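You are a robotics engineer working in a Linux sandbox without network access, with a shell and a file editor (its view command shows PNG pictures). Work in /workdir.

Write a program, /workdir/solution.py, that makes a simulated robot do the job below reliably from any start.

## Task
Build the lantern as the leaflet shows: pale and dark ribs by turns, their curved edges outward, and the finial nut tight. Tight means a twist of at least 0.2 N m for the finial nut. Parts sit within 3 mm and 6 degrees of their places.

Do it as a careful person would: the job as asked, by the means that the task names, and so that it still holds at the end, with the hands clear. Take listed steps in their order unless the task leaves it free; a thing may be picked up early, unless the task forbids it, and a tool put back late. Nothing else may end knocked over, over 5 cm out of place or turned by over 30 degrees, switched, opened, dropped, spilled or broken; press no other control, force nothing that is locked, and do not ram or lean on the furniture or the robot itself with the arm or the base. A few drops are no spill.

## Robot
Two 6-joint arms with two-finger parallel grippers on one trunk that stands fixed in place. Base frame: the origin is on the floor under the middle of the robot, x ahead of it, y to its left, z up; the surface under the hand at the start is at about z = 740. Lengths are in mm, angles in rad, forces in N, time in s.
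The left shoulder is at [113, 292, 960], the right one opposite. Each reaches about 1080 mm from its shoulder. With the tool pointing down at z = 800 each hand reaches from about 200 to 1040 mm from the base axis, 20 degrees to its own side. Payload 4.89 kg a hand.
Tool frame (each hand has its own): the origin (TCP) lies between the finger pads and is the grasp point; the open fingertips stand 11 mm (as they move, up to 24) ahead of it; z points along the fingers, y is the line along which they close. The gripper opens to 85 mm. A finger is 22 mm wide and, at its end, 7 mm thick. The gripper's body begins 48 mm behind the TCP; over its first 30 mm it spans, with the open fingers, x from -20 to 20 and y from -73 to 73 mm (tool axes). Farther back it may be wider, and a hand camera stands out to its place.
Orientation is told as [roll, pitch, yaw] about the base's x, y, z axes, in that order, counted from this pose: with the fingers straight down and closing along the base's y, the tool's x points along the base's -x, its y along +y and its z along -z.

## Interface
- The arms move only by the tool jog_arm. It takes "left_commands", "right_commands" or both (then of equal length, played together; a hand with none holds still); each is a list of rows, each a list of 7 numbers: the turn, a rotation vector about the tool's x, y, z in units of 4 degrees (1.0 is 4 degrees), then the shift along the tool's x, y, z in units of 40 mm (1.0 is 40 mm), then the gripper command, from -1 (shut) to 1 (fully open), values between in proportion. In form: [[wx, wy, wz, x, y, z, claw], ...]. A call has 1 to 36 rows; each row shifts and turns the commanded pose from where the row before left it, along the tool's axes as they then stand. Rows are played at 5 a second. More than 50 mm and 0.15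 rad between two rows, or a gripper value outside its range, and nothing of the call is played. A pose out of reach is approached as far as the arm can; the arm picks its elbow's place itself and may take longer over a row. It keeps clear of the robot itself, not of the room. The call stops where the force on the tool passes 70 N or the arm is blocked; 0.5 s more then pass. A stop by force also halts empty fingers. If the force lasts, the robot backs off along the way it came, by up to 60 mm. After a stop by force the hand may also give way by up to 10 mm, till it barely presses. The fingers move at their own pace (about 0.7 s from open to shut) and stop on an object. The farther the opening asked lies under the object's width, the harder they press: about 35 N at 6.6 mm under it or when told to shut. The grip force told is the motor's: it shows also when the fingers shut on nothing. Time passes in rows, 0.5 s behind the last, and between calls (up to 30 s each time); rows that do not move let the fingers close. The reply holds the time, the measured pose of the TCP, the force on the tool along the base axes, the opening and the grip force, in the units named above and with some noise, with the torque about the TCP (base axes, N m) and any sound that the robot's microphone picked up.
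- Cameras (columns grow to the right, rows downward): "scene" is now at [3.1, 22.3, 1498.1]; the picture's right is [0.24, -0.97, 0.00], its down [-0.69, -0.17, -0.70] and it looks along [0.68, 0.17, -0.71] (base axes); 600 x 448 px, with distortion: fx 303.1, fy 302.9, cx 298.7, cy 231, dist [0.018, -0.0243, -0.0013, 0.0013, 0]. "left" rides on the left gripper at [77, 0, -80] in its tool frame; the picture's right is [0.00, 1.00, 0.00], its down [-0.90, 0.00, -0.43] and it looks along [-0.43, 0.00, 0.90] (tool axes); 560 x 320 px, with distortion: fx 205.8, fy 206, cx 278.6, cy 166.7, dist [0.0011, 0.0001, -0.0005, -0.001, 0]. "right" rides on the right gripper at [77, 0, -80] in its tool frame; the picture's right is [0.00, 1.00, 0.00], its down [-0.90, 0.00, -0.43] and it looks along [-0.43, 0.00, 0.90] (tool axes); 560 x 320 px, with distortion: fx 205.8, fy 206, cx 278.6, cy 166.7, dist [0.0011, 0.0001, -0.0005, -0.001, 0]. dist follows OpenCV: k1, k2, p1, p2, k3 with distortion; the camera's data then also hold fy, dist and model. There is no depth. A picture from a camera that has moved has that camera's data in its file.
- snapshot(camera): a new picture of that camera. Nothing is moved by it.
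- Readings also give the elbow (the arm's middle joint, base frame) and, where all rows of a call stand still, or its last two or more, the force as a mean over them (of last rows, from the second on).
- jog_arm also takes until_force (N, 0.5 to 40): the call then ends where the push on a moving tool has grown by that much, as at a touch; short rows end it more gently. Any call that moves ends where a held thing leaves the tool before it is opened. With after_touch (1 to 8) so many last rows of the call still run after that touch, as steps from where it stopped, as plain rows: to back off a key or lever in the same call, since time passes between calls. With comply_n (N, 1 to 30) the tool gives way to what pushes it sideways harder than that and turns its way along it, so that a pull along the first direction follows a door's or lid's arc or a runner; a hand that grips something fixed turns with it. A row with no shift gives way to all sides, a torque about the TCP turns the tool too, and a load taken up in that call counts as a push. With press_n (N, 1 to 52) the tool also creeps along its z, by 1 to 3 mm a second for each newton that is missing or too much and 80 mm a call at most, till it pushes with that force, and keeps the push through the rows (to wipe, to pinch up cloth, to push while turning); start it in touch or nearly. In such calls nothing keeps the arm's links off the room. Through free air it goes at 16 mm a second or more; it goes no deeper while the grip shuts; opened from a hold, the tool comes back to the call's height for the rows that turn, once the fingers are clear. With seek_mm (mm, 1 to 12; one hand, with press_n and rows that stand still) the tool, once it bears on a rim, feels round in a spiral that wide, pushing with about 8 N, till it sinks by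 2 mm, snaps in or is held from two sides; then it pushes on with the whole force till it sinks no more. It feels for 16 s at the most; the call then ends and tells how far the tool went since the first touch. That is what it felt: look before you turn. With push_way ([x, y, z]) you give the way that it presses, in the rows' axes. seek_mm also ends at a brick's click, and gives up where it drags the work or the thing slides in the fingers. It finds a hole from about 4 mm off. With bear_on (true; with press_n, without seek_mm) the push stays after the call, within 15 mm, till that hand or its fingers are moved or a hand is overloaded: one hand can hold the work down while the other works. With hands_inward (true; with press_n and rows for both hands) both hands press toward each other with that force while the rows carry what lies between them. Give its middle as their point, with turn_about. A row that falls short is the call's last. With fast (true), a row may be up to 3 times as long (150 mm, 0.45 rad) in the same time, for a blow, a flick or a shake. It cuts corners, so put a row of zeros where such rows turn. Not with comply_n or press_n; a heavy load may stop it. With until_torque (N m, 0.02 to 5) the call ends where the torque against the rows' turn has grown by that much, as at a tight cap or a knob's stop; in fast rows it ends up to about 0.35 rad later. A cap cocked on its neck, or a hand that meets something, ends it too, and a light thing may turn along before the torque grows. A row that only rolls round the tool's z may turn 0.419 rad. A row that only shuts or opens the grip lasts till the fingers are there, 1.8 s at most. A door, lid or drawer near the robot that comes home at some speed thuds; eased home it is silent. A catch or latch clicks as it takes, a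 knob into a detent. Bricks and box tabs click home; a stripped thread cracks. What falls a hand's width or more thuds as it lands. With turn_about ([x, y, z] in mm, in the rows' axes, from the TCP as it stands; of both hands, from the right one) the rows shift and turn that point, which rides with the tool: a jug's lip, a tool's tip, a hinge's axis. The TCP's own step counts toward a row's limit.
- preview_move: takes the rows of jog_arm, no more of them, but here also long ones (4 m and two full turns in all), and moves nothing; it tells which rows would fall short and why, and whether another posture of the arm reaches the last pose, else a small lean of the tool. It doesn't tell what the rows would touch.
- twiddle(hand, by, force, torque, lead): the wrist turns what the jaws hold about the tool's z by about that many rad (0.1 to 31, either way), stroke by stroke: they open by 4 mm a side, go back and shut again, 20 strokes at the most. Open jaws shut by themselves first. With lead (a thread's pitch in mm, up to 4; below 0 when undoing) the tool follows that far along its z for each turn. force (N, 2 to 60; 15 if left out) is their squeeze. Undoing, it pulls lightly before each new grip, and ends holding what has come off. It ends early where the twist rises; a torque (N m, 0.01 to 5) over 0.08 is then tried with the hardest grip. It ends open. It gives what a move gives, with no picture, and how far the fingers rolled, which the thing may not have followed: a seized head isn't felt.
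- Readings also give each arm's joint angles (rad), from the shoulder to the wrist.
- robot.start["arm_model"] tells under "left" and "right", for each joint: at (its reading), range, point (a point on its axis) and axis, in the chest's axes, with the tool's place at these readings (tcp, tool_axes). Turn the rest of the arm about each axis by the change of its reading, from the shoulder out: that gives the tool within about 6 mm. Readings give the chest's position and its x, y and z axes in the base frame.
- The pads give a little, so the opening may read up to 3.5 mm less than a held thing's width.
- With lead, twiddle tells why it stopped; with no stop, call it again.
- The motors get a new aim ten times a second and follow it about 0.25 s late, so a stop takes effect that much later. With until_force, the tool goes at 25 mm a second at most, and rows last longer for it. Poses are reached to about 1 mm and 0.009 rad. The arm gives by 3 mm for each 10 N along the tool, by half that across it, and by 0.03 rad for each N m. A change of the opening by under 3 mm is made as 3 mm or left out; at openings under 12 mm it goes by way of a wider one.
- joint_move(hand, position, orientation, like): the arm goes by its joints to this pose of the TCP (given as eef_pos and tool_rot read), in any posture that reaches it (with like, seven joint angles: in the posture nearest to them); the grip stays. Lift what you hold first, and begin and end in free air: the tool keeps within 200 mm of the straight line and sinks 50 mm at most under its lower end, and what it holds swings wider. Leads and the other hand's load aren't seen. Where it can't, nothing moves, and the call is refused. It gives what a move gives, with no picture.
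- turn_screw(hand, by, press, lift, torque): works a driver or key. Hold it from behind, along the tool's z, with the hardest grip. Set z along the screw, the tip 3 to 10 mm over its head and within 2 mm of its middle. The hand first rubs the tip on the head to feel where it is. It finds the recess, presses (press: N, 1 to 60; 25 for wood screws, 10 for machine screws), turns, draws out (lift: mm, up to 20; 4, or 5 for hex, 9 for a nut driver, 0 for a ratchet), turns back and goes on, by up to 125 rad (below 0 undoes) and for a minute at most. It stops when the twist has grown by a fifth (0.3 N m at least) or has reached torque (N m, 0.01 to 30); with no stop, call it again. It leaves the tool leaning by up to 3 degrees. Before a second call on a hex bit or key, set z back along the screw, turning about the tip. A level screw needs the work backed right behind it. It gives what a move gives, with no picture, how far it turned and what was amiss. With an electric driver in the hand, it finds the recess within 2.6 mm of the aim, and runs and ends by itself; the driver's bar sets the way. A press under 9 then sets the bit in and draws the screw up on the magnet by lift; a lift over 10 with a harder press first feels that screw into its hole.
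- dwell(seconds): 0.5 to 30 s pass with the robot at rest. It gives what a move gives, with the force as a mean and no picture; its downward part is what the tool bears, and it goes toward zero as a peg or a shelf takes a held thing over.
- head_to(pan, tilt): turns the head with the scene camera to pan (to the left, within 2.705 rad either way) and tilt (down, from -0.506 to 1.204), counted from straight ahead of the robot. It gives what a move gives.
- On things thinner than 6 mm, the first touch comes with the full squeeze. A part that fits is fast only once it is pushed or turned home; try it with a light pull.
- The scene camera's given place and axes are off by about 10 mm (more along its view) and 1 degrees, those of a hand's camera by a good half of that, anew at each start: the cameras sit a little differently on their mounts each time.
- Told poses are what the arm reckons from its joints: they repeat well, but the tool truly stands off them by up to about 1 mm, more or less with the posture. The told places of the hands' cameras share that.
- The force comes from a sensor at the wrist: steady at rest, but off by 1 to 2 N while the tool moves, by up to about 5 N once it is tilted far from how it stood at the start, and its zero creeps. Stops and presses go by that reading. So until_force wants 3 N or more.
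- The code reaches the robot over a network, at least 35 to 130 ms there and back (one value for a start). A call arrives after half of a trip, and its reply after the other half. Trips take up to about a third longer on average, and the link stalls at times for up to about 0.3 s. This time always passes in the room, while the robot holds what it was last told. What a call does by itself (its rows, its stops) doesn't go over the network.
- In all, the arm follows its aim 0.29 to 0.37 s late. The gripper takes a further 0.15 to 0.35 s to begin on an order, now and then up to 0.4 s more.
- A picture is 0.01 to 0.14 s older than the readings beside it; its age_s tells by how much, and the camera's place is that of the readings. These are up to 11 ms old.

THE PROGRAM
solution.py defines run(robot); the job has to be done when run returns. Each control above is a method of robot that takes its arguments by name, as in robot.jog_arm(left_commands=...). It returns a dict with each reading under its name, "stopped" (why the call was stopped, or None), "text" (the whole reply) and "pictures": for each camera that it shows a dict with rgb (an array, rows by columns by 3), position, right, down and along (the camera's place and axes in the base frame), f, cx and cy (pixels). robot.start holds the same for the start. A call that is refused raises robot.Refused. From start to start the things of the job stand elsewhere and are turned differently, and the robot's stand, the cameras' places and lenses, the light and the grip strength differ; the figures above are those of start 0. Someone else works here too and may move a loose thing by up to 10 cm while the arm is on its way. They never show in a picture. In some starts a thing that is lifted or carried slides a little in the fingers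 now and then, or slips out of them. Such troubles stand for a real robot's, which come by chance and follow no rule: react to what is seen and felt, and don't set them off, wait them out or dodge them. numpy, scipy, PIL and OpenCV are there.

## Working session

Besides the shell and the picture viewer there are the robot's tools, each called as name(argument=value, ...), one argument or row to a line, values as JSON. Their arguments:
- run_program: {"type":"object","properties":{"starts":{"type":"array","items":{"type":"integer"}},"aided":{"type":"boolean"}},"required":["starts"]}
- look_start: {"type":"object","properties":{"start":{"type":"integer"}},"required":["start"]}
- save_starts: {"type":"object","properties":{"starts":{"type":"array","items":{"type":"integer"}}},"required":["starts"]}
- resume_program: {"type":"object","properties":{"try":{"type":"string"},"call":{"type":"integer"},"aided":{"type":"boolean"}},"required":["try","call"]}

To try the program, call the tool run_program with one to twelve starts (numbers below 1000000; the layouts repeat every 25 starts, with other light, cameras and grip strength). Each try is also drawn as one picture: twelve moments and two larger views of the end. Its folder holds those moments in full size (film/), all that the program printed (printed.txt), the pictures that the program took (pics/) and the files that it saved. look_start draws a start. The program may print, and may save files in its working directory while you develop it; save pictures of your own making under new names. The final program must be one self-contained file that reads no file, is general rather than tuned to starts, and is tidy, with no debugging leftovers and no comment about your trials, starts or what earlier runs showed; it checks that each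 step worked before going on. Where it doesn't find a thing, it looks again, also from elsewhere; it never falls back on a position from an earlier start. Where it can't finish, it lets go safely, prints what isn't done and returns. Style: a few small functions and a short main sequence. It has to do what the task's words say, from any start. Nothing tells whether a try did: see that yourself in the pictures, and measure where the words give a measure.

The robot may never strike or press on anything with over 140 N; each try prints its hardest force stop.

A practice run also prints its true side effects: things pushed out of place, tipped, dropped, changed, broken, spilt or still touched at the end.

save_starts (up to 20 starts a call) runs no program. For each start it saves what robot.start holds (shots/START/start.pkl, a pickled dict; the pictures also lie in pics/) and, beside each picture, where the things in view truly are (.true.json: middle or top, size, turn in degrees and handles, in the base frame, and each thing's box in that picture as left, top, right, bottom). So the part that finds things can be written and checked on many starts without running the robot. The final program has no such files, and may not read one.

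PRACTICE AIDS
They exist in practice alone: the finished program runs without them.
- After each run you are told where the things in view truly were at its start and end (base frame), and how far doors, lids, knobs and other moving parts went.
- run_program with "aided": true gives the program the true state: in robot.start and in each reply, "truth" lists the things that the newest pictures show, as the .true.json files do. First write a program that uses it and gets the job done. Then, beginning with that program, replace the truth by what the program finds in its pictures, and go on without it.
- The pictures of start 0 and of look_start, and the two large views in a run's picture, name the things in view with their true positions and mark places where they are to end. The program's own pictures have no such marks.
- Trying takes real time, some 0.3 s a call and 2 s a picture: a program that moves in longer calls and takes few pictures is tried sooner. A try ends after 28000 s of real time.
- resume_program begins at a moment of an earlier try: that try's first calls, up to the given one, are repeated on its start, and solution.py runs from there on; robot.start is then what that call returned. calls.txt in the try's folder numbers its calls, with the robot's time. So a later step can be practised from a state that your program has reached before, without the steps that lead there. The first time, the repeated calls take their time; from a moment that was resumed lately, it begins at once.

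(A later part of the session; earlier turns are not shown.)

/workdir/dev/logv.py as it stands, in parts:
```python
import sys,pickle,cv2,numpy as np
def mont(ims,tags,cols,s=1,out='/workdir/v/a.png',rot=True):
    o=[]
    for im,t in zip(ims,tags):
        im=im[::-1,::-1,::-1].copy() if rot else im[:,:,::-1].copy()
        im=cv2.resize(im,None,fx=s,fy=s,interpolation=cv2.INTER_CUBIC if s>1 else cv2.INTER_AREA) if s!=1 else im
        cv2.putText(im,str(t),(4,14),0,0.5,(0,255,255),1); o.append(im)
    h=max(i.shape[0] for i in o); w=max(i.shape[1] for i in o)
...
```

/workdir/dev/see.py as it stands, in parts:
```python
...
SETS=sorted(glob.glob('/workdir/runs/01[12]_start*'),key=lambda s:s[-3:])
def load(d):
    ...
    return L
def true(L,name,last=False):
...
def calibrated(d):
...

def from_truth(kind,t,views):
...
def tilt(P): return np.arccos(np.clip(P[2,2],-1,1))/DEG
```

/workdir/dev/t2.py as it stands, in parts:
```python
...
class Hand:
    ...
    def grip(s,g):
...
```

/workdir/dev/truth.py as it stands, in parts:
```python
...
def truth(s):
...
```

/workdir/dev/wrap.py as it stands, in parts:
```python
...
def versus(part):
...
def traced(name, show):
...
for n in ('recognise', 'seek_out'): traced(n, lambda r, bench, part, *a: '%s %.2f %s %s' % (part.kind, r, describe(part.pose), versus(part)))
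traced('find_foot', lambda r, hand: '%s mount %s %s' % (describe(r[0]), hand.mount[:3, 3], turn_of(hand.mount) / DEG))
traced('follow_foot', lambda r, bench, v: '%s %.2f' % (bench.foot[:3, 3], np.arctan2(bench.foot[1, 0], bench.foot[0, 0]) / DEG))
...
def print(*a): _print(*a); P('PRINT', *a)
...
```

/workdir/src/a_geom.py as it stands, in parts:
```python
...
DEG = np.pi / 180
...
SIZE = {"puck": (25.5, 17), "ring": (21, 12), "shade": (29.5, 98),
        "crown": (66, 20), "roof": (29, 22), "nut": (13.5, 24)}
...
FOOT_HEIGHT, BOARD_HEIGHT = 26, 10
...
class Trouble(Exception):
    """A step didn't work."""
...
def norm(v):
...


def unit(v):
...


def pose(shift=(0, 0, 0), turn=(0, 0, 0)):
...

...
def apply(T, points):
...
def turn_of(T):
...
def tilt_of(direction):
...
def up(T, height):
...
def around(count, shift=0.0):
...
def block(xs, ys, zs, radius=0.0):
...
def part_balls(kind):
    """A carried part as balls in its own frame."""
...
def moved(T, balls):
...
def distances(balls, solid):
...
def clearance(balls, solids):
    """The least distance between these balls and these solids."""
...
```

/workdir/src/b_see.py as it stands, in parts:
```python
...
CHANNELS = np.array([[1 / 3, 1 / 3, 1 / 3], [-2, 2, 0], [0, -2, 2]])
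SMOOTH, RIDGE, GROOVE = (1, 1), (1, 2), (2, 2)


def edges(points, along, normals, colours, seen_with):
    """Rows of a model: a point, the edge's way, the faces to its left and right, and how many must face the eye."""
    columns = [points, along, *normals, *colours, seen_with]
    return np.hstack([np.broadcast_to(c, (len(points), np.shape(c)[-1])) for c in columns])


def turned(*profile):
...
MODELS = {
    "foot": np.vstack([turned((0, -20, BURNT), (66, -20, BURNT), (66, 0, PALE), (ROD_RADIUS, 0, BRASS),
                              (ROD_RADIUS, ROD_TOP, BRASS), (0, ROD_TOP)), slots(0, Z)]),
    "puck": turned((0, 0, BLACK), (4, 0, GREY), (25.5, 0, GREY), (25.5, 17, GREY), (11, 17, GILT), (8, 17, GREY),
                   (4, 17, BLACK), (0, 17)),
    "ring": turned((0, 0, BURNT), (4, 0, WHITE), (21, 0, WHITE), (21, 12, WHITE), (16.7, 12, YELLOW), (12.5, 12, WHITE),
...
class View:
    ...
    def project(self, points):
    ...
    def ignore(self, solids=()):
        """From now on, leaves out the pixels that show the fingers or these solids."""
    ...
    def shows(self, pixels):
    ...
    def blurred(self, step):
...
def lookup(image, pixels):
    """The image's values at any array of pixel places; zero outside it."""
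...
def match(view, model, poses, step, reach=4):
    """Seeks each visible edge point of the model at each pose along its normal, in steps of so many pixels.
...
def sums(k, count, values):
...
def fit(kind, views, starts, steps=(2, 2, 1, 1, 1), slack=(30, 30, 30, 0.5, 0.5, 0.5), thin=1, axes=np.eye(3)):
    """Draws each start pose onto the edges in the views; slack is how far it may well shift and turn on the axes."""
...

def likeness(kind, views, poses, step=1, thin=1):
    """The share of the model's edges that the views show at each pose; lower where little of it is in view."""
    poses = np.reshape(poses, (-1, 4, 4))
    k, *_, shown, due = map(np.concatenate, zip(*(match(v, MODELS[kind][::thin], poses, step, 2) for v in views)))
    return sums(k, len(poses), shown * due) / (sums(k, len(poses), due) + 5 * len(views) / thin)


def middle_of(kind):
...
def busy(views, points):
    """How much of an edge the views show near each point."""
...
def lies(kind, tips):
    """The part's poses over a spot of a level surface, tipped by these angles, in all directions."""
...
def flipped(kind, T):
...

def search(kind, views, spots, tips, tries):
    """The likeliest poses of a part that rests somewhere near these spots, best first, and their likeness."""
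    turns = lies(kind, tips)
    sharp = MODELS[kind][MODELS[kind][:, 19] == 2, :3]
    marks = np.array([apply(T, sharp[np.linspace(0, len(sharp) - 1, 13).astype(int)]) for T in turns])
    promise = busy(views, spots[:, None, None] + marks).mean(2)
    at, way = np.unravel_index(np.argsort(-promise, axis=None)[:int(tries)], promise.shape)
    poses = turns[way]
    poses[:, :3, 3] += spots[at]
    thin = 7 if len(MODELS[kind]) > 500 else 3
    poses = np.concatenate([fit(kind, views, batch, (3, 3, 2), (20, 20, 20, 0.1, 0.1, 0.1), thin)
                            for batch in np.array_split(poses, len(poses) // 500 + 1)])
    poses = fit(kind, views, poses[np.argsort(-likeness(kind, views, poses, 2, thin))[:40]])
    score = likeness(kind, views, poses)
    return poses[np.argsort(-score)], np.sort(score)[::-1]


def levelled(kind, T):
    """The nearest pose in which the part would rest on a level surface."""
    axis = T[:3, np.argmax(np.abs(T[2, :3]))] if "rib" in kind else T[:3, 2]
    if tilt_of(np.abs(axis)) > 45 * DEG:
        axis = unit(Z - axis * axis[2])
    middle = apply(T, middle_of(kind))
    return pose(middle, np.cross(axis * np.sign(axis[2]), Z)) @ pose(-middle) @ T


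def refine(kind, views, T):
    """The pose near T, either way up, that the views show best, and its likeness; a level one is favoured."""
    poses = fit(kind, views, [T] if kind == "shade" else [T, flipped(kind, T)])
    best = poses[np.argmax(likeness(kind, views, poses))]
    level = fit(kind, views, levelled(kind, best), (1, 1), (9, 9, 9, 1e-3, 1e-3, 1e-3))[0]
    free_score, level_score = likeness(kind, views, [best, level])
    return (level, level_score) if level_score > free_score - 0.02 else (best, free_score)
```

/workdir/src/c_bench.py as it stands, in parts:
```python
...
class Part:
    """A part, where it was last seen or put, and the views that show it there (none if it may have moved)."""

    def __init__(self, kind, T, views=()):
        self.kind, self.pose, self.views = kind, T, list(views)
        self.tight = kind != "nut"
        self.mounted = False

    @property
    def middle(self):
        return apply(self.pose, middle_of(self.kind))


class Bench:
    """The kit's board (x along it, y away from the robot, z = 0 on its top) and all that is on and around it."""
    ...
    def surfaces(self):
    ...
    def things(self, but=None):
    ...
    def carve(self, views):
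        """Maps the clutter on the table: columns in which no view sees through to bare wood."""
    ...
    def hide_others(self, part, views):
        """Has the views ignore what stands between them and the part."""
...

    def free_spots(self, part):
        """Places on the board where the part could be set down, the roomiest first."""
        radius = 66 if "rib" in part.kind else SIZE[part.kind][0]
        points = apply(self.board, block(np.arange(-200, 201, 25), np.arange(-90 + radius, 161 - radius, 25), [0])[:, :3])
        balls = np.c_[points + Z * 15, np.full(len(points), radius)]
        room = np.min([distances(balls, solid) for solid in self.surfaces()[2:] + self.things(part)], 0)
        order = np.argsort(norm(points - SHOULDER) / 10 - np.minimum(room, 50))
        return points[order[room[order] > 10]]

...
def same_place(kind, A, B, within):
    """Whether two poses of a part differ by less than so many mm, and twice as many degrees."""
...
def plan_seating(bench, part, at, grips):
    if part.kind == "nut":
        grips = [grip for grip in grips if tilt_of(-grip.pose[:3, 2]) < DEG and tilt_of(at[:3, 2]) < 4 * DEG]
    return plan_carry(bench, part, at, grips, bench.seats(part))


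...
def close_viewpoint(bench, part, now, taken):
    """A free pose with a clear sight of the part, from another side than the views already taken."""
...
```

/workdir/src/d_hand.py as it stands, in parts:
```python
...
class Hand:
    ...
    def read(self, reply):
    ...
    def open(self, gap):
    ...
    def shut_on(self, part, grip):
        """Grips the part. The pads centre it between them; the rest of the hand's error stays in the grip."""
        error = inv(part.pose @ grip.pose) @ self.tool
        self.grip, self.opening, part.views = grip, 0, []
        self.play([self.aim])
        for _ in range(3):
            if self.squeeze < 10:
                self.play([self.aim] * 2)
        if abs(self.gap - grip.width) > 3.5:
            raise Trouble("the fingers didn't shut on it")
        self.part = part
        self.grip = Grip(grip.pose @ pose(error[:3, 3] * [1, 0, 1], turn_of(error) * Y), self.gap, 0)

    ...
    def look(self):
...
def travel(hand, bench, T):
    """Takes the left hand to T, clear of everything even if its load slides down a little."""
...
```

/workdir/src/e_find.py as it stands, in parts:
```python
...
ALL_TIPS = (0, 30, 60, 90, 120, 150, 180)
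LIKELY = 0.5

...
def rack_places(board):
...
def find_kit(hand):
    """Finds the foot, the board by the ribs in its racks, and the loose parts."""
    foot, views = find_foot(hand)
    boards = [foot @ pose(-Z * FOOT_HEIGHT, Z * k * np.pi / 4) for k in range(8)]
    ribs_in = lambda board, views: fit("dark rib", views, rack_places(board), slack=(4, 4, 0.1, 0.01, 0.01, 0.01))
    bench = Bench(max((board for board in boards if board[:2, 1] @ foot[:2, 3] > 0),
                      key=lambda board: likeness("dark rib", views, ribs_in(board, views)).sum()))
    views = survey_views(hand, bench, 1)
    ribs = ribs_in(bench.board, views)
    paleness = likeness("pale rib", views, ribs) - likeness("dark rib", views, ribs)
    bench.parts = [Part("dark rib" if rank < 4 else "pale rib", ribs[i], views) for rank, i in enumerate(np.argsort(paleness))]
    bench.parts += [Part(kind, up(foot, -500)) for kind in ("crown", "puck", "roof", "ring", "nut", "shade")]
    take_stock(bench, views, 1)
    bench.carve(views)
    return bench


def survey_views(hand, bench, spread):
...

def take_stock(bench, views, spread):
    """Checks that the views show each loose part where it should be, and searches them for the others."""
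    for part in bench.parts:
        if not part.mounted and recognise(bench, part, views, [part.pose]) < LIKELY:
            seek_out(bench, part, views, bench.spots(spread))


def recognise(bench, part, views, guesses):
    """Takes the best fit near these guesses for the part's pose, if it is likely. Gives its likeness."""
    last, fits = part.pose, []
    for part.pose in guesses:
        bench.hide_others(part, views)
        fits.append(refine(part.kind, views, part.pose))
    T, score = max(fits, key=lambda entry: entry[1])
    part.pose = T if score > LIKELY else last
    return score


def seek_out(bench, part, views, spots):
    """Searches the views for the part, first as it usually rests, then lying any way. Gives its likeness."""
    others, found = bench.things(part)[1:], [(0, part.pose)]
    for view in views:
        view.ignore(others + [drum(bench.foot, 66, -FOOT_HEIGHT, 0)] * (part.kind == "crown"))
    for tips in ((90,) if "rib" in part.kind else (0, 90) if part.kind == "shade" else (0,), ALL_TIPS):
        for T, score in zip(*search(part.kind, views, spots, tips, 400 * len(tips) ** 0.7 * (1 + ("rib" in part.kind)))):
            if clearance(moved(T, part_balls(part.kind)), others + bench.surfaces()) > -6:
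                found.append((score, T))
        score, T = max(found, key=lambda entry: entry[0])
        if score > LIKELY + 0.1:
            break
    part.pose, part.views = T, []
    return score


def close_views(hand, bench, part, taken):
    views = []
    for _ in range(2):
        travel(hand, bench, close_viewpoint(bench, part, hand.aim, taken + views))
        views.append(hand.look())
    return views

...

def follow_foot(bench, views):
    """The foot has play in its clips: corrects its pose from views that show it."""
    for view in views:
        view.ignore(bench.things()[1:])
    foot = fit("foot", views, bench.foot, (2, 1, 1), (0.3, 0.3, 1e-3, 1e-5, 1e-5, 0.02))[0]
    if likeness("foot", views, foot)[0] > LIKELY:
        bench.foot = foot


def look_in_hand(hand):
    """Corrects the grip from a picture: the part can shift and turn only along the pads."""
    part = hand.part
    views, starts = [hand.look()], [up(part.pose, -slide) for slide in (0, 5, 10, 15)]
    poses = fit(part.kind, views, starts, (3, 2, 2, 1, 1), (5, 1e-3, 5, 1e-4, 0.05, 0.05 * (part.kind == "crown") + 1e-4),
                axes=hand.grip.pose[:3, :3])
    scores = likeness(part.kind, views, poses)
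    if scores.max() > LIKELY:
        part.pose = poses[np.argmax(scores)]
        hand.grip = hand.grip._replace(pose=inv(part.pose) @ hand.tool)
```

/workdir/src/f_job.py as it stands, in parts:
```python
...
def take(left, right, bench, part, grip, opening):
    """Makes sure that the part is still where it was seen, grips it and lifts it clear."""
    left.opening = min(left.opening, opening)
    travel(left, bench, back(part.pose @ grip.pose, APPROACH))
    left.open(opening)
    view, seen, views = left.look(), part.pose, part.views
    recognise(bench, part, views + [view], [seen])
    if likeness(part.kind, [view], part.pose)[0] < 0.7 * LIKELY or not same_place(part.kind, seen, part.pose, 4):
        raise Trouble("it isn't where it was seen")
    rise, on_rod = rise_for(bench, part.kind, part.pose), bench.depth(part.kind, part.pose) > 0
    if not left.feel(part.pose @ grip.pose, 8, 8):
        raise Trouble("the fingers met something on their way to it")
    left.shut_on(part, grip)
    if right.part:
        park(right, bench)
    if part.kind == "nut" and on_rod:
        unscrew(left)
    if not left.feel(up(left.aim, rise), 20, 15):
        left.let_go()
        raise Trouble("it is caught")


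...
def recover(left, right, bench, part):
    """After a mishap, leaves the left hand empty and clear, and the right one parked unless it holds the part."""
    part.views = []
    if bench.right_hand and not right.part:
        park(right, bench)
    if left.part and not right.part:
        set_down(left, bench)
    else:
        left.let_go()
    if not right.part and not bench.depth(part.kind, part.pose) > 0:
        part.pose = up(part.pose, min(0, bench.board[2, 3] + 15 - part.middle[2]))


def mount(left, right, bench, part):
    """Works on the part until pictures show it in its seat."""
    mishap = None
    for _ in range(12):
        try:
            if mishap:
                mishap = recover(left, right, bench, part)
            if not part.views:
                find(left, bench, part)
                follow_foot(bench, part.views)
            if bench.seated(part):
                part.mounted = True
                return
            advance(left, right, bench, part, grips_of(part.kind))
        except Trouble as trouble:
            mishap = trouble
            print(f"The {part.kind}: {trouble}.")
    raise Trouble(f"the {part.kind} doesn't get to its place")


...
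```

View /workdir/v/a.png

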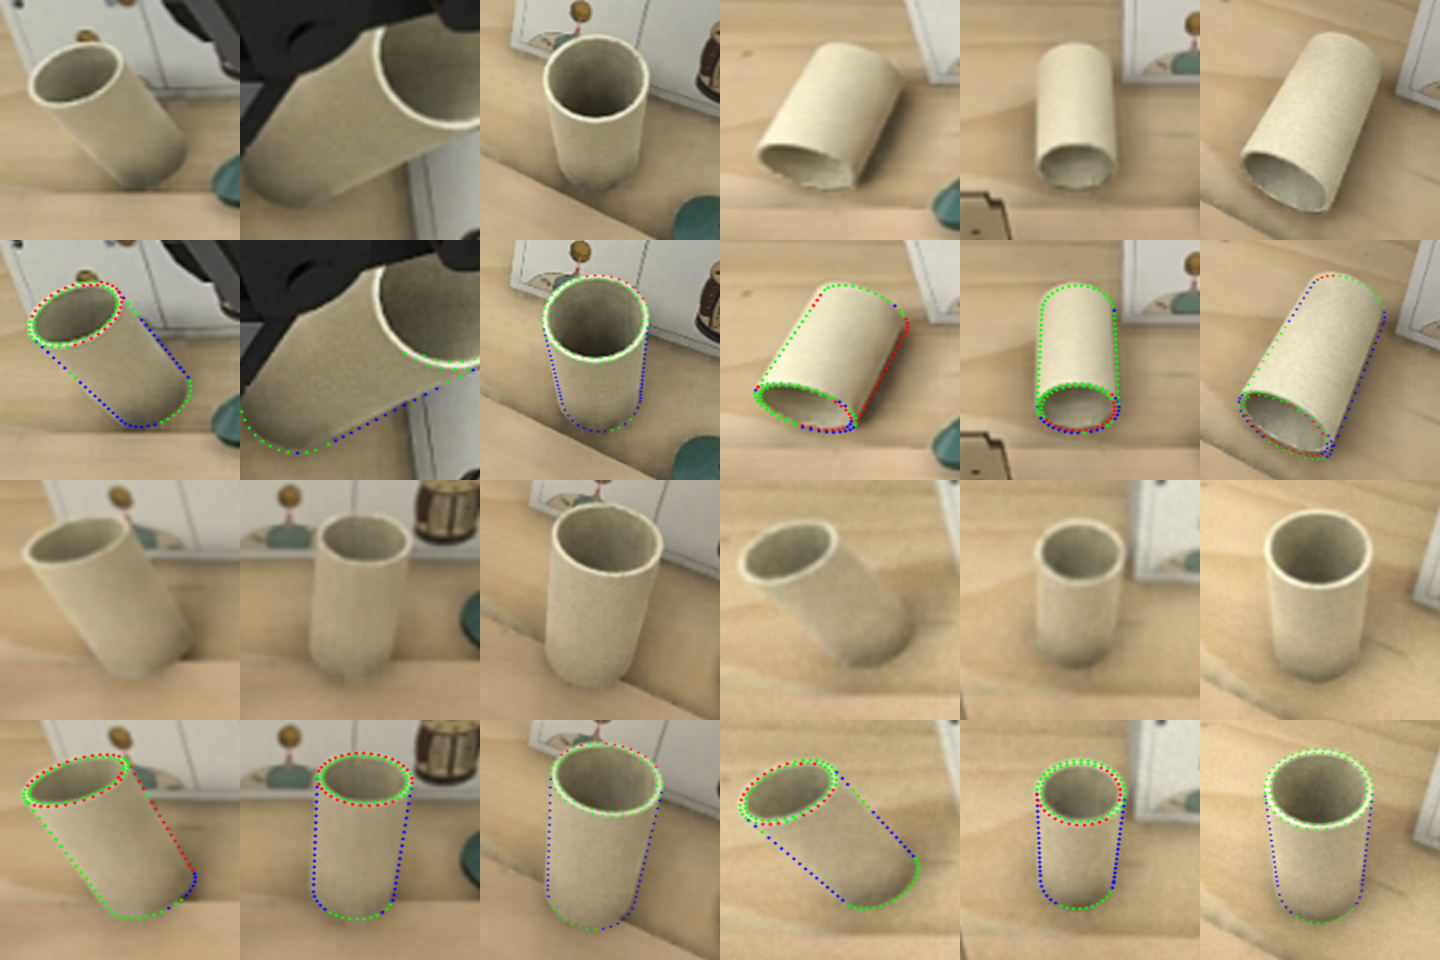

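```bash
cd /workdir/dev; cat > s7.py <<'E'
from see import *
ims=[]
for d in ('011_start100','011_start102','012_start114','012_start121','012_start113','011_start108'):
    L=load('/workdir/runs/'+d); e=L[2]; rgb=e['pic']['rgb'].astype(np.float32)+4
    c=e['v'].colour; l=cv2.GaussianBlur(c,(0,0),1)
    g=l[...,1]/np.maximum(l[...,0],.2); b=l[...,2]/np.maximum(l[...,0],.2)
    m=np.dstack([128-g*700,128+g*700,128+b*400]).clip(0,255).astype(np.uint8)
    ims+=[e['pic']['rgb'][:260,60:500],m[:260,60:500]]
mont(ims,['']*12,4,0.85)
E
python3 s7.py
```

```text
(no output)
```

View /workdir/v/a.png

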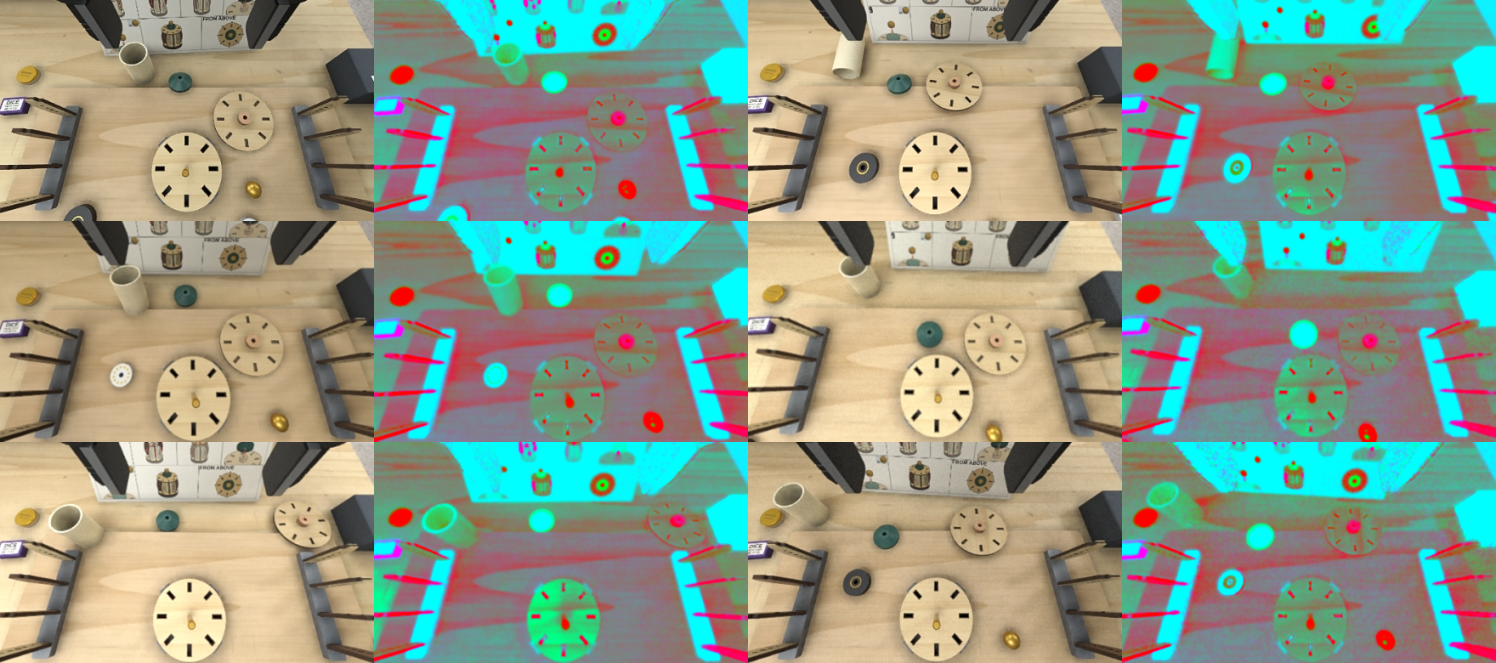

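```bash
cd /workdir/dev; cat > truthposes.py <<'E'
from see import *
R={}
for d in SETS:
    L,F=calibrated(d); dz=F[2,3]-776; V=[e['v'] for e in L[1:]]; items=[]
    for k in SIZE:
        t=dict(true(L,k)); t['centre']=np.add(t['centre'],Z*dz)
        if t['tilt']==0 and k!='crown': P=pose(t['centre']-middle_of(k))
        else: P,sc=from_truth(k,t,V)
        items.append((k,P,t))
    T=[t for e in L for t in e['truth'] or [] if 'rib' in t['name']]
    B=F@pose(-26*Z); B=min((B@pose(turn=Z*k*np.pi/4) for k in range(8)),key=lambda b:abs(turn_of(b)[2]+135*DEG))
    for P in rack_places(B):
        t=min(T,key=lambda t:norm(t['centre']-apply(P,[3.5,0,62]))); items.append((t['name'],P,t))
    R[d]=(B,items)
pickle.dump(R,open('/workdir/dev/truth.pkl','wb'))
E
python3 truthposes.py; cat > s7.py <<'E'
from see import *
from collections import defaultdict
R=pickle.load(open('truth.pkl','rb')); S=defaultdict(list)
def inner(kind):
    if 'rib' in kind: return block([-7,10],[0],[30,52,78,100])[:,:3]
    if kind=='shade': return np.outer([15,30,50,68,83],Z)
    r,h=SIZE[kind]
    return around(6)*r*{'crown':.45,'nut':.35}.get(kind,.7)+Z*{'crown':3,'roof':7}.get(kind,h/2)
errs=[]
for d in SETS:
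    L,F=calibrated(d); B,items=R[d]; bench=Bench(B); bench.parts=[Part(k,P) for k,P,t in items]
    errs.append([apply(P,[3.5,0,62])-t['centre'] for k,P,t in items if 'rib' in k])
    V=[e['v'] for e in L[1:]]
    for p in bench.parts:
        bench.hide_others(p,V); acc=[]
        for v in V:
            uv=v.project(apply(p.pose,inner(p.kind))); ok=v.shows(uv); c=lookup(v.blurred(1),uv)[ok]
            acc+=list(np.c_[c[:,0],c[:,1:]/np.maximum(c[:,:1],.25)])
        if len(acc)>3: S[p.kind].append(np.array(acc))
    acc=[]
    for v in V:
        v.ignore(bench.things()+bench.surfaces()[2:]); uv=v.project(apply(B,block(np.arange(-300,300,40),np.arange(-100,240,40),[-5])[:,:3])); ok=v.shows(uv); c=lookup(v.blurred(1),uv)[ok]
        acc+=list(np.c_[c[:,0],c[:,1:]/np.maximum(c[:,:1],.25)])
    S['wood'].append(np.array(acc))
for k in S:
    a=np.vstack(S[k]); m=np.array([np.median(x,0) for x in S[k]])
    print('%-9s'%k,'pct',*np.percentile(a,[7,50,93],axis=0).T,' per set',*np.percentile(m,[0,100],axis=0).T)
e=np.array(errs); print('rack err mean',e.mean(0),'sd',e.std(0).max(0),'max',abs(e).max((0,1)))
E
python3 s7.py
```

```text
puck      pct [0.28 0.43 0.58] [0.   0.22 0.27] [-0.07  0.49  0.57]  per set [0.35 0.5 ] [0.16 0.24] [0.38 0.53]
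ring      pct [0.97 1.21 1.4 ] [0.13 0.19 0.23] [0.   0.31 0.45]  per set [0.98 1.32] [0.16 0.21] [0.13 0.4 ]
shade     pct [0.27 0.81 1.08] [0.01 0.08 0.16] [-0.21 -0.03  0.15]  per set [0.64 1.09] [0.03 0.17] [-0.07  0.13]
crown     pct [0.84 0.96 1.06] [-0.1   0.    0.03] [-0.1  -0.05 -0.  ]  per set [0.92 1.  ] [-0.02  0.02] [-0.07 -0.02]
roof      pct [0.4  0.49 0.62] [0.65 0.83 0.96] [0.27 0.35 0.43]  per set [0.44 0.52] [0.78 0.87] [0.32 0.37]
nut       pct [0.57 0.76 1.07] [-0.29 -0.19  0.06] [-1.22 -1.06 -0.69]  per set [0.69 0.81] [-0.23 -0.12] [-1.13 -0.99]
pale rib  pct [0.24 0.57 0.75] [-0.23 -0.04  0.03] [-0.26 -0.14 -0.05]  per set [0.36 0.72] [-0.1   0.01] [-0.22 -0.09]
dark rib  pct [0.2  0.28 0.43] [-0.54 -0.31 -0.18] [-0.33 -0.16  0.02]  per set [0.24 0.35] [-0.49 -0.24] [-0.3  -0.07]
wood      pct [0.78 0.96 1.07] [-0.08 -0.02  0.02] [-0.11 -0.02  0.04]  per set [0.94 0.98] [-0.05 -0.01] [-0.04 -0.01]
rack err mean [[ 0.03 -0.31  0.54]
 [-0.35  0.03  0.54]
 [-0.05 -0.13  0.54]
 [ 0.13  0.28  0.54]
 [-0.18 -0.19  0.54]
 [ 0.13 -0.35  0.54]
 [ 0.31 -0.01  0.54]
 [-0.08 -0.22  0.54]] sd [0.73 0.69 0.62] max [1.42 1.83 1.56]
```

```bash
cd /workdir; python3 - <<'E'
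def sub(f,a,b):
    s=open(f).read(); assert s.count(a)==1,(f,a,s.count(a)); open(f,'w').write(s.replace(a,b))
b='src/b_see.py'
sub(b,'''SMOOTH, RIDGE, GROOVE = (1, 1), (1, 2), (2, 2)
''','''SMOOTH, RIDGE, GROOVE = (1, 1), (1, 2), (2, 2)

# The range of each part's brightness, and of its green and blue tints at unit brightness.
TINTS = {"puck": ((.1, .05, .15), (.75, .36, .75)), "ring": ((.6, .08, 0), (2, .3, .6)),
         "shade": ((.15, .025, -.3), (2, .22, .2)), "roof": ((.15, .45, .05), (1, 1.2, .6)),
         "crown": ((.5, -.14, -.2), (2, .09, .06)), "foot": ((.5, -.14, -.3), (2, .2, .1)),
         "nut": ((.3, -.4, -1.5), (2, .12, -.55)),
         "pale rib": ((.3, -.16, -.35), (2, .1, .06)), "dark rib": ((.1, -.7, -.45), (.7, -.16, .1))}
''')
sub(b,'''def likeness(kind, views, poses, step=1, thin=1):
    """The share of the model's edges that the views show at each pose; lower where little of it is in view."""
    poses = np.reshape(poses, (-1, 4, 4))
    k, *_, shown, due = map(np.concatenate, zip(*(match(v, MODELS[kind][::thin], poses, step, 2) for v in views)))
    return sums(k, len(poses), shown * due) / (sums(k, len(poses), due) + 5 * len(views) / thin)
''','''def inner_points(kind):
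    if "rib" in kind:
        return block([-7, 10], [0], [30, 52, 78, 100])[:, :3]
    if kind == "shade":
        return np.outer([15, 30, 50, 68, 83], Z)
    radius, height = {"puck": (18, 8), "ring": (15, 6), "roof": (20, 7), "nut": (5, 14)}.get(kind, (30, 2))
    return around(6) * radius + Z * height


def tinted(kind, views, points):
    """The share of each group of points at which the views show the part's colour."""
    total = count = 0
    for view in views:
        colour, pixels = view.blurred(1), view.project(points)
        tint = np.dstack([colour[..., 0], colour[..., 1:] / np.maximum(colour[..., :1], 0.25)])
        total = total + (lookup(cv2.inRange(tint, *TINTS[kind]) * view.free, pixels) > 0).sum(-1)
        count = count + view.shows(pixels).sum(-1)
    return (total + 0.7) / (count + 1)


def likeness(kind, views, poses, step=1, thin=1):
    """The share of the model's edges that the views show at each pose; less if it is hidden or off colour."""
    poses = np.reshape(poses, (-1, 4, 4))
    k, *_, shown, due = map(np.concatenate, zip(*(match(v, MODELS[kind][::thin], poses, step, 2) for v in views)))
    share = sums(k, len(poses), shown * due) / (sums(k, len(poses), due) + 5 * len(views) / thin)
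    inside = np.einsum("hij,pj->hpi", poses[:, :3, :3], inner_points(kind)) + poses[:, None, :3, 3]
    return share * np.minimum(0.3 + tinted(kind, views, inside), 1)
''')
s=open(b).read(); a=s.index('def search(kind'); 
s=s[:a]+'''def search(kind, views, spots, tips, tries):
    """The likeliest poses of a part that rests somewhere near these spots, best first, and their likeness."""
    turns = lies(kind, tips)
    sharp = MODELS[kind][MODELS[kind][:, 19] == 2, :3]
    marks = np.array([apply(T, sharp[np.linspace(0, len(sharp) - 1, 13).astype(int)]) for T in turns])
    inside = np.array([apply(T, inner_points(kind)) for T in turns])
    promise = busy(views, spots[:, None, None] + marks).mean(2) * (0.1 + tinted(kind, views, spots[:, None, None] + inside))
    at, way = np.unravel_index(np.argsort(-promise, axis=None)[:tries], promise.shape)
    poses = turns[way]
    poses[:, :3, 3] += spots[at]
    thin = 7 if len(MODELS[kind]) > 500 else 3
    poses = np.concatenate([fit(kind, views, batch, (3, 3, 2), (20, 20, 20, 0.1, 0.1, 0.1), thin)
                            for batch in np.array_split(poses, len(poses) // 500 + 1)])
    poses = fit(kind, views, poses[np.argsort(-likeness(kind, views, poses, 2, thin))[:40]])
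    score = likeness(kind, views, poses)
    return poses[np.argsort(-score)], np.sort(score)[::-1]


def levelled(kind, T):
    """The nearest pose in which the part would rest on a level surface."""
    axis = T[:3, np.argmax(np.abs(T[2, :3]))] if "rib" in kind else T[:3, 2]
    if tilt_of(np.abs(axis)) > 45 * DEG:
        axis = unit(Z - axis * axis[2])
    middle = apply(T, middle_of(kind))
    return pose(middle, np.cross(axis * np.sign(axis[2]), Z)) @ pose(-middle) @ T


def refine(kind, views, T):
    """The pose near T that the views show best, and its likeness; a level pose is favoured."""
    free = fit(kind, views, T)[0]
    level = levelled(kind, free)
    level = fit(kind, views, level, (1, 1, 1), (9, 9, 9, 1e-5, 1e-5, 0.05), axes=level[:3, :3].T)[0]
    free_score, level_score = likeness(kind, views, [free, level])
    return (level, level_score) if level_score > free_score - (0.08 if kind == "nut" else 0.025) else (free, free_score)
'''
open(b,'w').write(s)
c='src/c_bench.py'
sub(c,'''    """A part, where it was last seen or put, and the views that show it there (none if it may have moved)."""

    def __init__(self, kind, T, views=()):
        self.kind, self.pose, self.views = kind, T, list(views)
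        self.tight = kind != "nut"
        self.mounted = False
''','''    """A part, where it was last seen or put, and whether that place is sure."""

    def __init__(self, kind, T, sure=False):
        self.kind, self.pose, self.sure = kind, T, sure
        self.tight, self.mounted = kind != "nut", False
''')
sub(c,'''    if part.kind == "nut":
        grips = [grip for grip in grips if tilt_of(-grip.pose[:3, 2]) < DEG and tilt_of(at[:3, 2]) < 4 * DEG]
''','''    if part.kind == "nut":  # It has to be turned about its axis, and only a flat surface vouches for that.
        square = tilt_of(at[:3, 2]) < DEG and bench.is_flat(at[:3, 3], 16)
        grips = [grip for grip in grips if square and tilt_of(-grip.pose[:3, 2]) < DEG]
''')
sub(c,'''    def free_spots(self, part):''','''    def is_flat(self, point, radius):
        """Whether the table or the board, and nothing else, lies under a circle round this point."""
        rim = np.c_[(point + radius * around(12)) * [1, 1, 0] + Z * (self.board[2, 3] - 1), np.zeros(12)]
        on_board = distances(rim, self.flats[1]) < 0
        return on_board.all() == on_board.any() and point[2] < self.board[2, 3] + 5

    def free_spots(self, part):''')
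sub('src/d_hand.py','self.grip, self.opening, part.views = grip, 0, []','self.grip, self.opening, part.sure = grip, 0, False')
e='src/e_find.py'
sub(e,'LIKELY = 0.5','LIKELY = 0.4')
sub(e,'''    ribs_in = lambda board, views: fit("dark rib", views, rack_places(board), slack=(4, 4, 0.1, 0.01, 0.01, 0.01))
    bench = Bench(max((board for board in boards if board[:2, 1] @ foot[:2, 3] > 0),
                      key=lambda board: likeness("dark rib", views, ribs_in(board, views)).sum()))
    views = survey_views(hand, bench, 1)
    ribs = ribs_in(bench.board, views)
    paleness = likeness("pale rib", views, ribs) - likeness("dark rib", views, ribs)
    bench.parts = [Part("dark rib" if rank < 4 else "pale rib", ribs[i], views) for rank, i in enumerate(np.argsort(paleness))]
''','''    bench = Bench(max((board for board in boards if board[:2, 1] @ foot[:2, 3] > 0),
                      key=lambda board: likeness("dark rib", views, rack_places(board), 2).sum()))
    views += survey_views(hand, bench, 1)
    bench.parts = [Part("dark rib", T, sure=True) for T in rack_places(bench.board)]
    for part in sorted(bench.parts, key=lambda part: darkness(bench, part, views))[:4]:
        part.kind = "pale rib"
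''')
sub(e,'''    take_stock(bench, views, 1)
    bench.carve(views)
    return bench
''','''    take_stock(bench, views[1:], 1)
    bench.carve(views)
    return bench


def darkness(bench, rib, views):
    bench.hide_others(rib, views)
    points = apply(rib.pose, inner_points(rib.kind))
    return tinted("dark rib", views, points) - tinted("pale rib", views, points)
''')
s=open(e).read(); a=s.index('def take_stock'); z=s.index('def follow_foot')
s=s[:a]+'''def take_stock(bench, views, spread):
    """Checks that the views show each loose part where it should be, and searches them for the others."""
    for part in bench.parts:
        if not part.mounted and shift_of(bench, part, views) > 4:
            seek_out(bench, part, views, bench.spots(spread))


def shift_of(bench, part, views):
    """How far sideways the views show the part from its known pose; endless if they don't show it there."""
    bench.hide_others(part, views)
    T = fit(part.kind, views, part.pose, (2, 1, 1), (1, 1, 0.1, 1e-4, 1e-4, 1e-4), axes=part.pose[:3, :3].T)[0]
    return norm((T - part.pose)[:2, 3]) if likeness(part.kind, views, T)[0] > 0.8 * LIKELY else np.inf


def recognise(bench, part, views):
    """Fits the part near its known pose or a seat there, or else upside down. Gives its likeness."""
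    bench.hide_others(part, views)
    seats = [T for T in bench.seats(part) if norm((T - part.pose)[:2, 3]) < 15]
    fits = [refine(part.kind, views, T) for T in [part.pose] + seats[:1]]
    T, score = max(fits, key=lambda entry: entry[1])
    if part.kind != "shade" and not seats:
        fits = [(T, score), refine(part.kind, views, flipped(part.kind, T))]
        T, score = max(fits, key=lambda entry: entry[1] + 0.02 * entry[0][2, 2])
    if score > LIKELY:
        part.pose = T
    return score


def seek_out(bench, part, views, spots):
    """Searches the views for the part, first as it mostly rests, then lying any way. Gives its likeness."""
    others, found = bench.things(part)[1:], [(0, part.pose)]
    for view in views:
        view.ignore(others + bench.surfaces()[2:] * (part.kind == "crown"))
    usual = (90,) if "rib" in part.kind else (0, 90) if part.kind == "shade" else (0,)
    for tips, tries in ((usual, 1500 if "rib" in part.kind else 400), (ALL_TIPS, 2000)):
        for T, score in zip(*search(part.kind, views, spots, tips, tries)):
            if clearance(moved(T, part_balls(part.kind)), others + bench.surfaces()) > -6:
                found.append((score, T))
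        score, T = max(found, key=lambda entry: entry[0])
        if score > LIKELY + 0.05:
            break
    part.pose, part.sure = T, False
    return score


def close_views(hand, bench, part, taken):
    views = []
    for _ in range(2):
        travel(hand, bench, close_viewpoint(bench, part, hand.aim, taken + views))
        views.append(hand.look())
    return views


def find(hand, bench, part):
    """Looks at the part from close by. If it has gone, looks round there, and then all over the table."""
    views = []
    for attempt in range(6):
        views, last = close_views(hand, bench, part, views), part.middle
        if recognise(bench, part, views) < LIKELY:
            spots = bench.spots(1.5)
            if seek_out(bench, part, views, spots[norm((spots - last)[:, :2]) < 200]) < LIKELY:
                take_stock(bench, survey_views(hand, bench, 1 + attempt / 5), 1.5)
        elif norm(part.middle - last) < 40:
            part.sure = True
            return follow_foot(bench, views)
    raise Trouble("it is not to be seen")


'''+s[z:]
s=s.replace('''    """The foot has play in its clips: corrects its pose from views that show it."""
''','''    """The foot has play in its clips: corrects its pose from views that show it from close by."""
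    views = [view for view in views if norm((view.eye - bench.foot)[:3, 3]) < 380]
''').replace('''    foot = fit("foot", views, bench.foot, (2, 1, 1), (0.3, 0.3, 1e-3, 1e-5, 1e-5, 0.02))[0]
    if likeness("foot", views, foot)[0] > LIKELY:
        bench.foot = foot
''','''    if views:
        foot = fit("foot", views, bench.foot, (2, 1, 1), (0.1, 0.1, 1e-3, 1e-5, 1e-5, 0.01))[0]
        bench.foot = foot if likeness("foot", views, foot)[0] > 0.55 else bench.foot
''').replace('''    poses = fit(part.kind, views, starts, (3, 2, 2, 1, 1), (5, 1e-3, 5, 1e-4, 0.05, 0.05 * (part.kind == "crown") + 1e-4),
                axes=hand.grip.pose[:3, :3])
''','''    slack = (5, 1e-3, 5, 1e-5, 1e-5 if part.kind == "nut" else 0.01, 0.05 if part.kind == "crown" else 1e-5)
    poses = fit(part.kind, views, starts, (3, 2, 2, 1, 1), slack, axes=hand.grip.pose[:3, :3])
''')
open(e,'w').write(s)
j='src/f_job.py'
sub(j,'''    view, seen, views = left.look(), part.pose, part.views
    recognise(bench, part, views + [view], [seen])
    if likeness(part.kind, [view], part.pose)[0] < 0.7 * LIKELY or not same_place(part.kind, seen, part.pose, 4):
''','''    if shift_of(bench, part, [left.look()]) > 4:
''')
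sub(j,'    part.views = []\n','    part.sure = False\n')
sub(j,'''            if not part.views:
                find(left, bench, part)
                follow_foot(bench, part.views)
''','''            if not part.sure:
                find(left, bench, part)
''')
sub('dev/wrap.py',"traced('find_foot'","traced('shift_of', lambda r, bench, part, v: '%s %.1f like %.2f %s' % (part.kind, r, likeness(part.kind, v, part.pose)[0], versus(part)))\ntraced('find_foot'")
E
cd dev; cat > s6.py <<'E'
from see import *
TP=pickle.load(open('truth.pkl','rb'))
def bench_of(d):
    L,foot=calibrated(d); views=[e['v'] for e in L[:1]+L[4:9]]
    t0=time.time()
    boards = [foot @ pose(-Z * FOOT_HEIGHT, Z * k * np.pi / 4) for k in range(8)]
    sc=[(round(float(likeness("dark rib", views, rack_places(b),2).sum()),1)) for b in boards if b[:2,1]@foot[:2,3]>0]
    bench = Bench(max((board for board in boards if board[:2, 1] @ foot[:2, 3] > 0), key=lambda board: likeness("dark rib", views, rack_places(board), 2).sum()))
    views+=[e['v'] for e in L[1:4]]
    bench.parts = [Part("dark rib", T, sure=True) for T in rack_places(bench.board)]
    dk=np.sort([darkness(bench,p,views) for p in bench.parts])
    for part in sorted(bench.parts, key=lambda part: darkness(bench, part, views))[:4]: part.kind = "pale rib"
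    bench.parts += [Part(kind, up(foot, -500)) for kind in ("crown", "puck", "roof", "ring", "nut", "shade")]
    take_stock(bench, views[1:], 1); bench.carve(views)
    return L,bench,views[1:],sc,dk,time.time()-t0
if __name__=='__main__':
  for d in SETS[int(sys.argv[1])::2]:
    L,bench,V,sc,paleness,dt=bench_of(d)
    print(d[-3:],sc,paleness[3:5],'%.0fs'%dt,end=' ')
    T=[t for e in L for t in e['truth'] or []]
    out=[];rl=[]
    for p in bench.parts:
        c=apply(p.pose,middle_of(p.kind)+X*3.5*('rib' in p.kind)); t=min((t for t in T if p.kind in t['name']),key=lambda t:norm(c-t['centre']))
        bench.hide_others(p,V); lk=likeness(p.kind,V,p.pose)[0]
        if 'rib' in p.kind and p.sure and norm(c-t['centre'])<3: rl.append(lk); continue
        out.append('%s %.1f(%.2f,%.0f/%d)'%(p.kind[:4],norm(c-t['centre']),lk,tilt(p.pose),t['tilt']))
    print('ribs %.2f'%min(rl),' '.join(out))
    pickle.dump(dict(board=bench.board,parts=[(p.kind,p.pose) for p in bench.parts],clutter=bench.to_clutter),open('/tmp/bench_%s.pkl'%d[-3:],'wb'))
E
(python3 s6.py 0 > /tmp/o0 2>&1 & python3 s6.py 1 > /tmp/o1 2>&1; wait); cat /tmp/o0 /tmp/o1
```

```text
100 [3.7, 0.2, 0.2, 0.2] [-0.51  0.75] 7s ribs 0.60 crow 1.4(0.77,0/0) puck 1.9(0.84,0/0) roof 1.5(0.85,13/14) ring 0.7(0.86,0/0) nut 1.1(0.72,4/0) shad 1.7(0.56,1/0)
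102 [3.6, 0.1, 0.2, 0.2] [-0.54  0.71] 7s ribs 0.60 crow 0.5(0.80,8/9) puck 1.2(0.86,1/0) roof 1.3(0.81,17/18) ring 1.2(0.76,1/0) nut 0.7(0.67,8/0) shad 3.3(0.47,89/90)
105 [3.6, 0.1, 0.2, 0.2] [-0.53  0.65] 7s ribs 0.57 crow 1.1(0.76,0/0) puck 1.6(0.84,0/0) roof 1.7(0.79,15/16) ring 1.4(0.81,15/16) nut 2.0(0.71,5/0) shad 1.6(0.75,2/0)
107 [3.5, 0.1, 0.2, 0.2] [-0.62  0.83] 7s ribs 0.59 crow 1.3(0.79,7/7) puck 1.3(0.85,1/0) roof 2.0(0.73,13/13) ring 1.3(0.71,20/21) nut 1.1(0.71,7/0) shad 0.8(0.70,1/0)
112 [3.5, 0.2, 0.1, 0.1] [-0.63  0.72] 7s ribs 0.55 crow 1.2(0.74,0/0) puck 1.6(0.74,0/0) roof 2.2(0.84,0/0) ring 1.3(0.86,1/0) nut 1.3(0.70,8/0) shad 3.8(0.54,2/0)
114 [3.5, 0.2, 0.1, 0.1] [-0.49  0.76] 9s ribs 0.55 crow 1.0(0.76,0/0) puck 2.2(0.73,19/20) roof 0.9(0.83,1/0) ring 0.6(0.88,1/0) nut 1.4(0.71,9/0) shad 3.0(0.43,14/14)
118 [3.5, 0.2, 0.2, 0.2] [-0.55  0.75] 7s ribs 0.58 crow 1.2(0.81,7/7) puck 0.4(0.86,0/0) roof 1.0(0.84,9/10) ring 0.7(0.61,18/18) nut 0.8(0.71,10/0) shad 2.7(0.46,12/14)
121 [3.5, 0.2, 0.2, 0.2] [-0.63  0.69] 7s ribs 0.54 crow 0.9(0.75,0/0) puck 0.8(0.68,2/0) roof 1.3(0.83,0/0) ring 5.0(0.50,24/29) nut 0.6(0.68,9/0) shad 0.9(0.51,1/0)
101 [3.5, 0.1, 0.2, 0.2] [-0.61  0.89] 7s ribs 0.54 crow 1.6(0.77,0/0) puck 1.3(0.80,1/0) roof 1.6(0.85,1/0) ring 1.6(0.88,1/0) nut 2.6(0.59,16/14) shad 1.9(0.59,2/0)
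104 [3.5, 0.1, 0.2, 0.2] [-0.65  0.72] 7s ribs 0.57 crow 1.5(0.80,6/6) puck 0.8(0.84,1/0) roof 1.1(0.84,12/12) ring 1.0(0.83,18/19) nut 0.9(0.67,9/0) shad 2.4(0.69,1/0)
106 [3.5, 0.2, 0.2, 0.2] [-0.5   0.74] 9s ribs 0.56 crow 0.7(0.78,0/0) puck 0.4(0.73,14/15) roof 1.1(0.85,1/0) ring 1.8(0.55,19/16) nut 1.2(0.64,9/0) shad 2.2(0.42,91/90)
108 [3.5, 0.2, 0.2, 0.2] [-0.41  0.63] 7s ribs 0.59 crow 0.6(0.80,8/8) puck 0.8(0.83,0/0) roof 1.3(0.82,1/0) ring 0.5(0.75,19/20) nut 0.7(0.70,9/0) shad 1.4(0.55,1/0)
113 [3.4, 0.2, 0.1, 0.2] [-0.57  0.73] 9s ribs 0.56 crow 1.1(0.76,6/6) puck 1.1(0.77,15/15) roof 1.9(0.82,1/0) ring 0.8(0.63,18/19) nut 0.6(0.64,9/0) shad 0.7(0.67,180/0)
117 [3.5, 0.2, 0.2, 0.2] [-0.62  0.84] 9s ribs 0.58 crow 0.7(0.76,0/0) puck 1.0(0.82,0/0) roof 0.8(0.82,12/12) ring 0.3(0.74,27/29) nut 0.6(0.70,5/0) shad 0.8(0.67,179/0)
120 [3.4, 0.2, 0.1, 0.2] [-0.66  0.71] 7s ribs 0.55 crow 1.3(0.77,7/7) puck 1.4(0.76,1/0) roof 1.9(0.71,16/15) ring 0.9(0.73,19/21) nut 1.5(0.70,14/0) shad 1.0(0.66,1/0)
123 [3.5, 0.2, 0.2, 0.2] [-0.54  0.63] 7s ribs 0.57 crow 2.3(0.78,7/7) puck 1.8(0.83,1/0) roof 2.3(0.81,1/0) ring 1.4(0.76,0/0) nut 1.5(0.71,8/0) shad 1.8(0.68,0/0)
```

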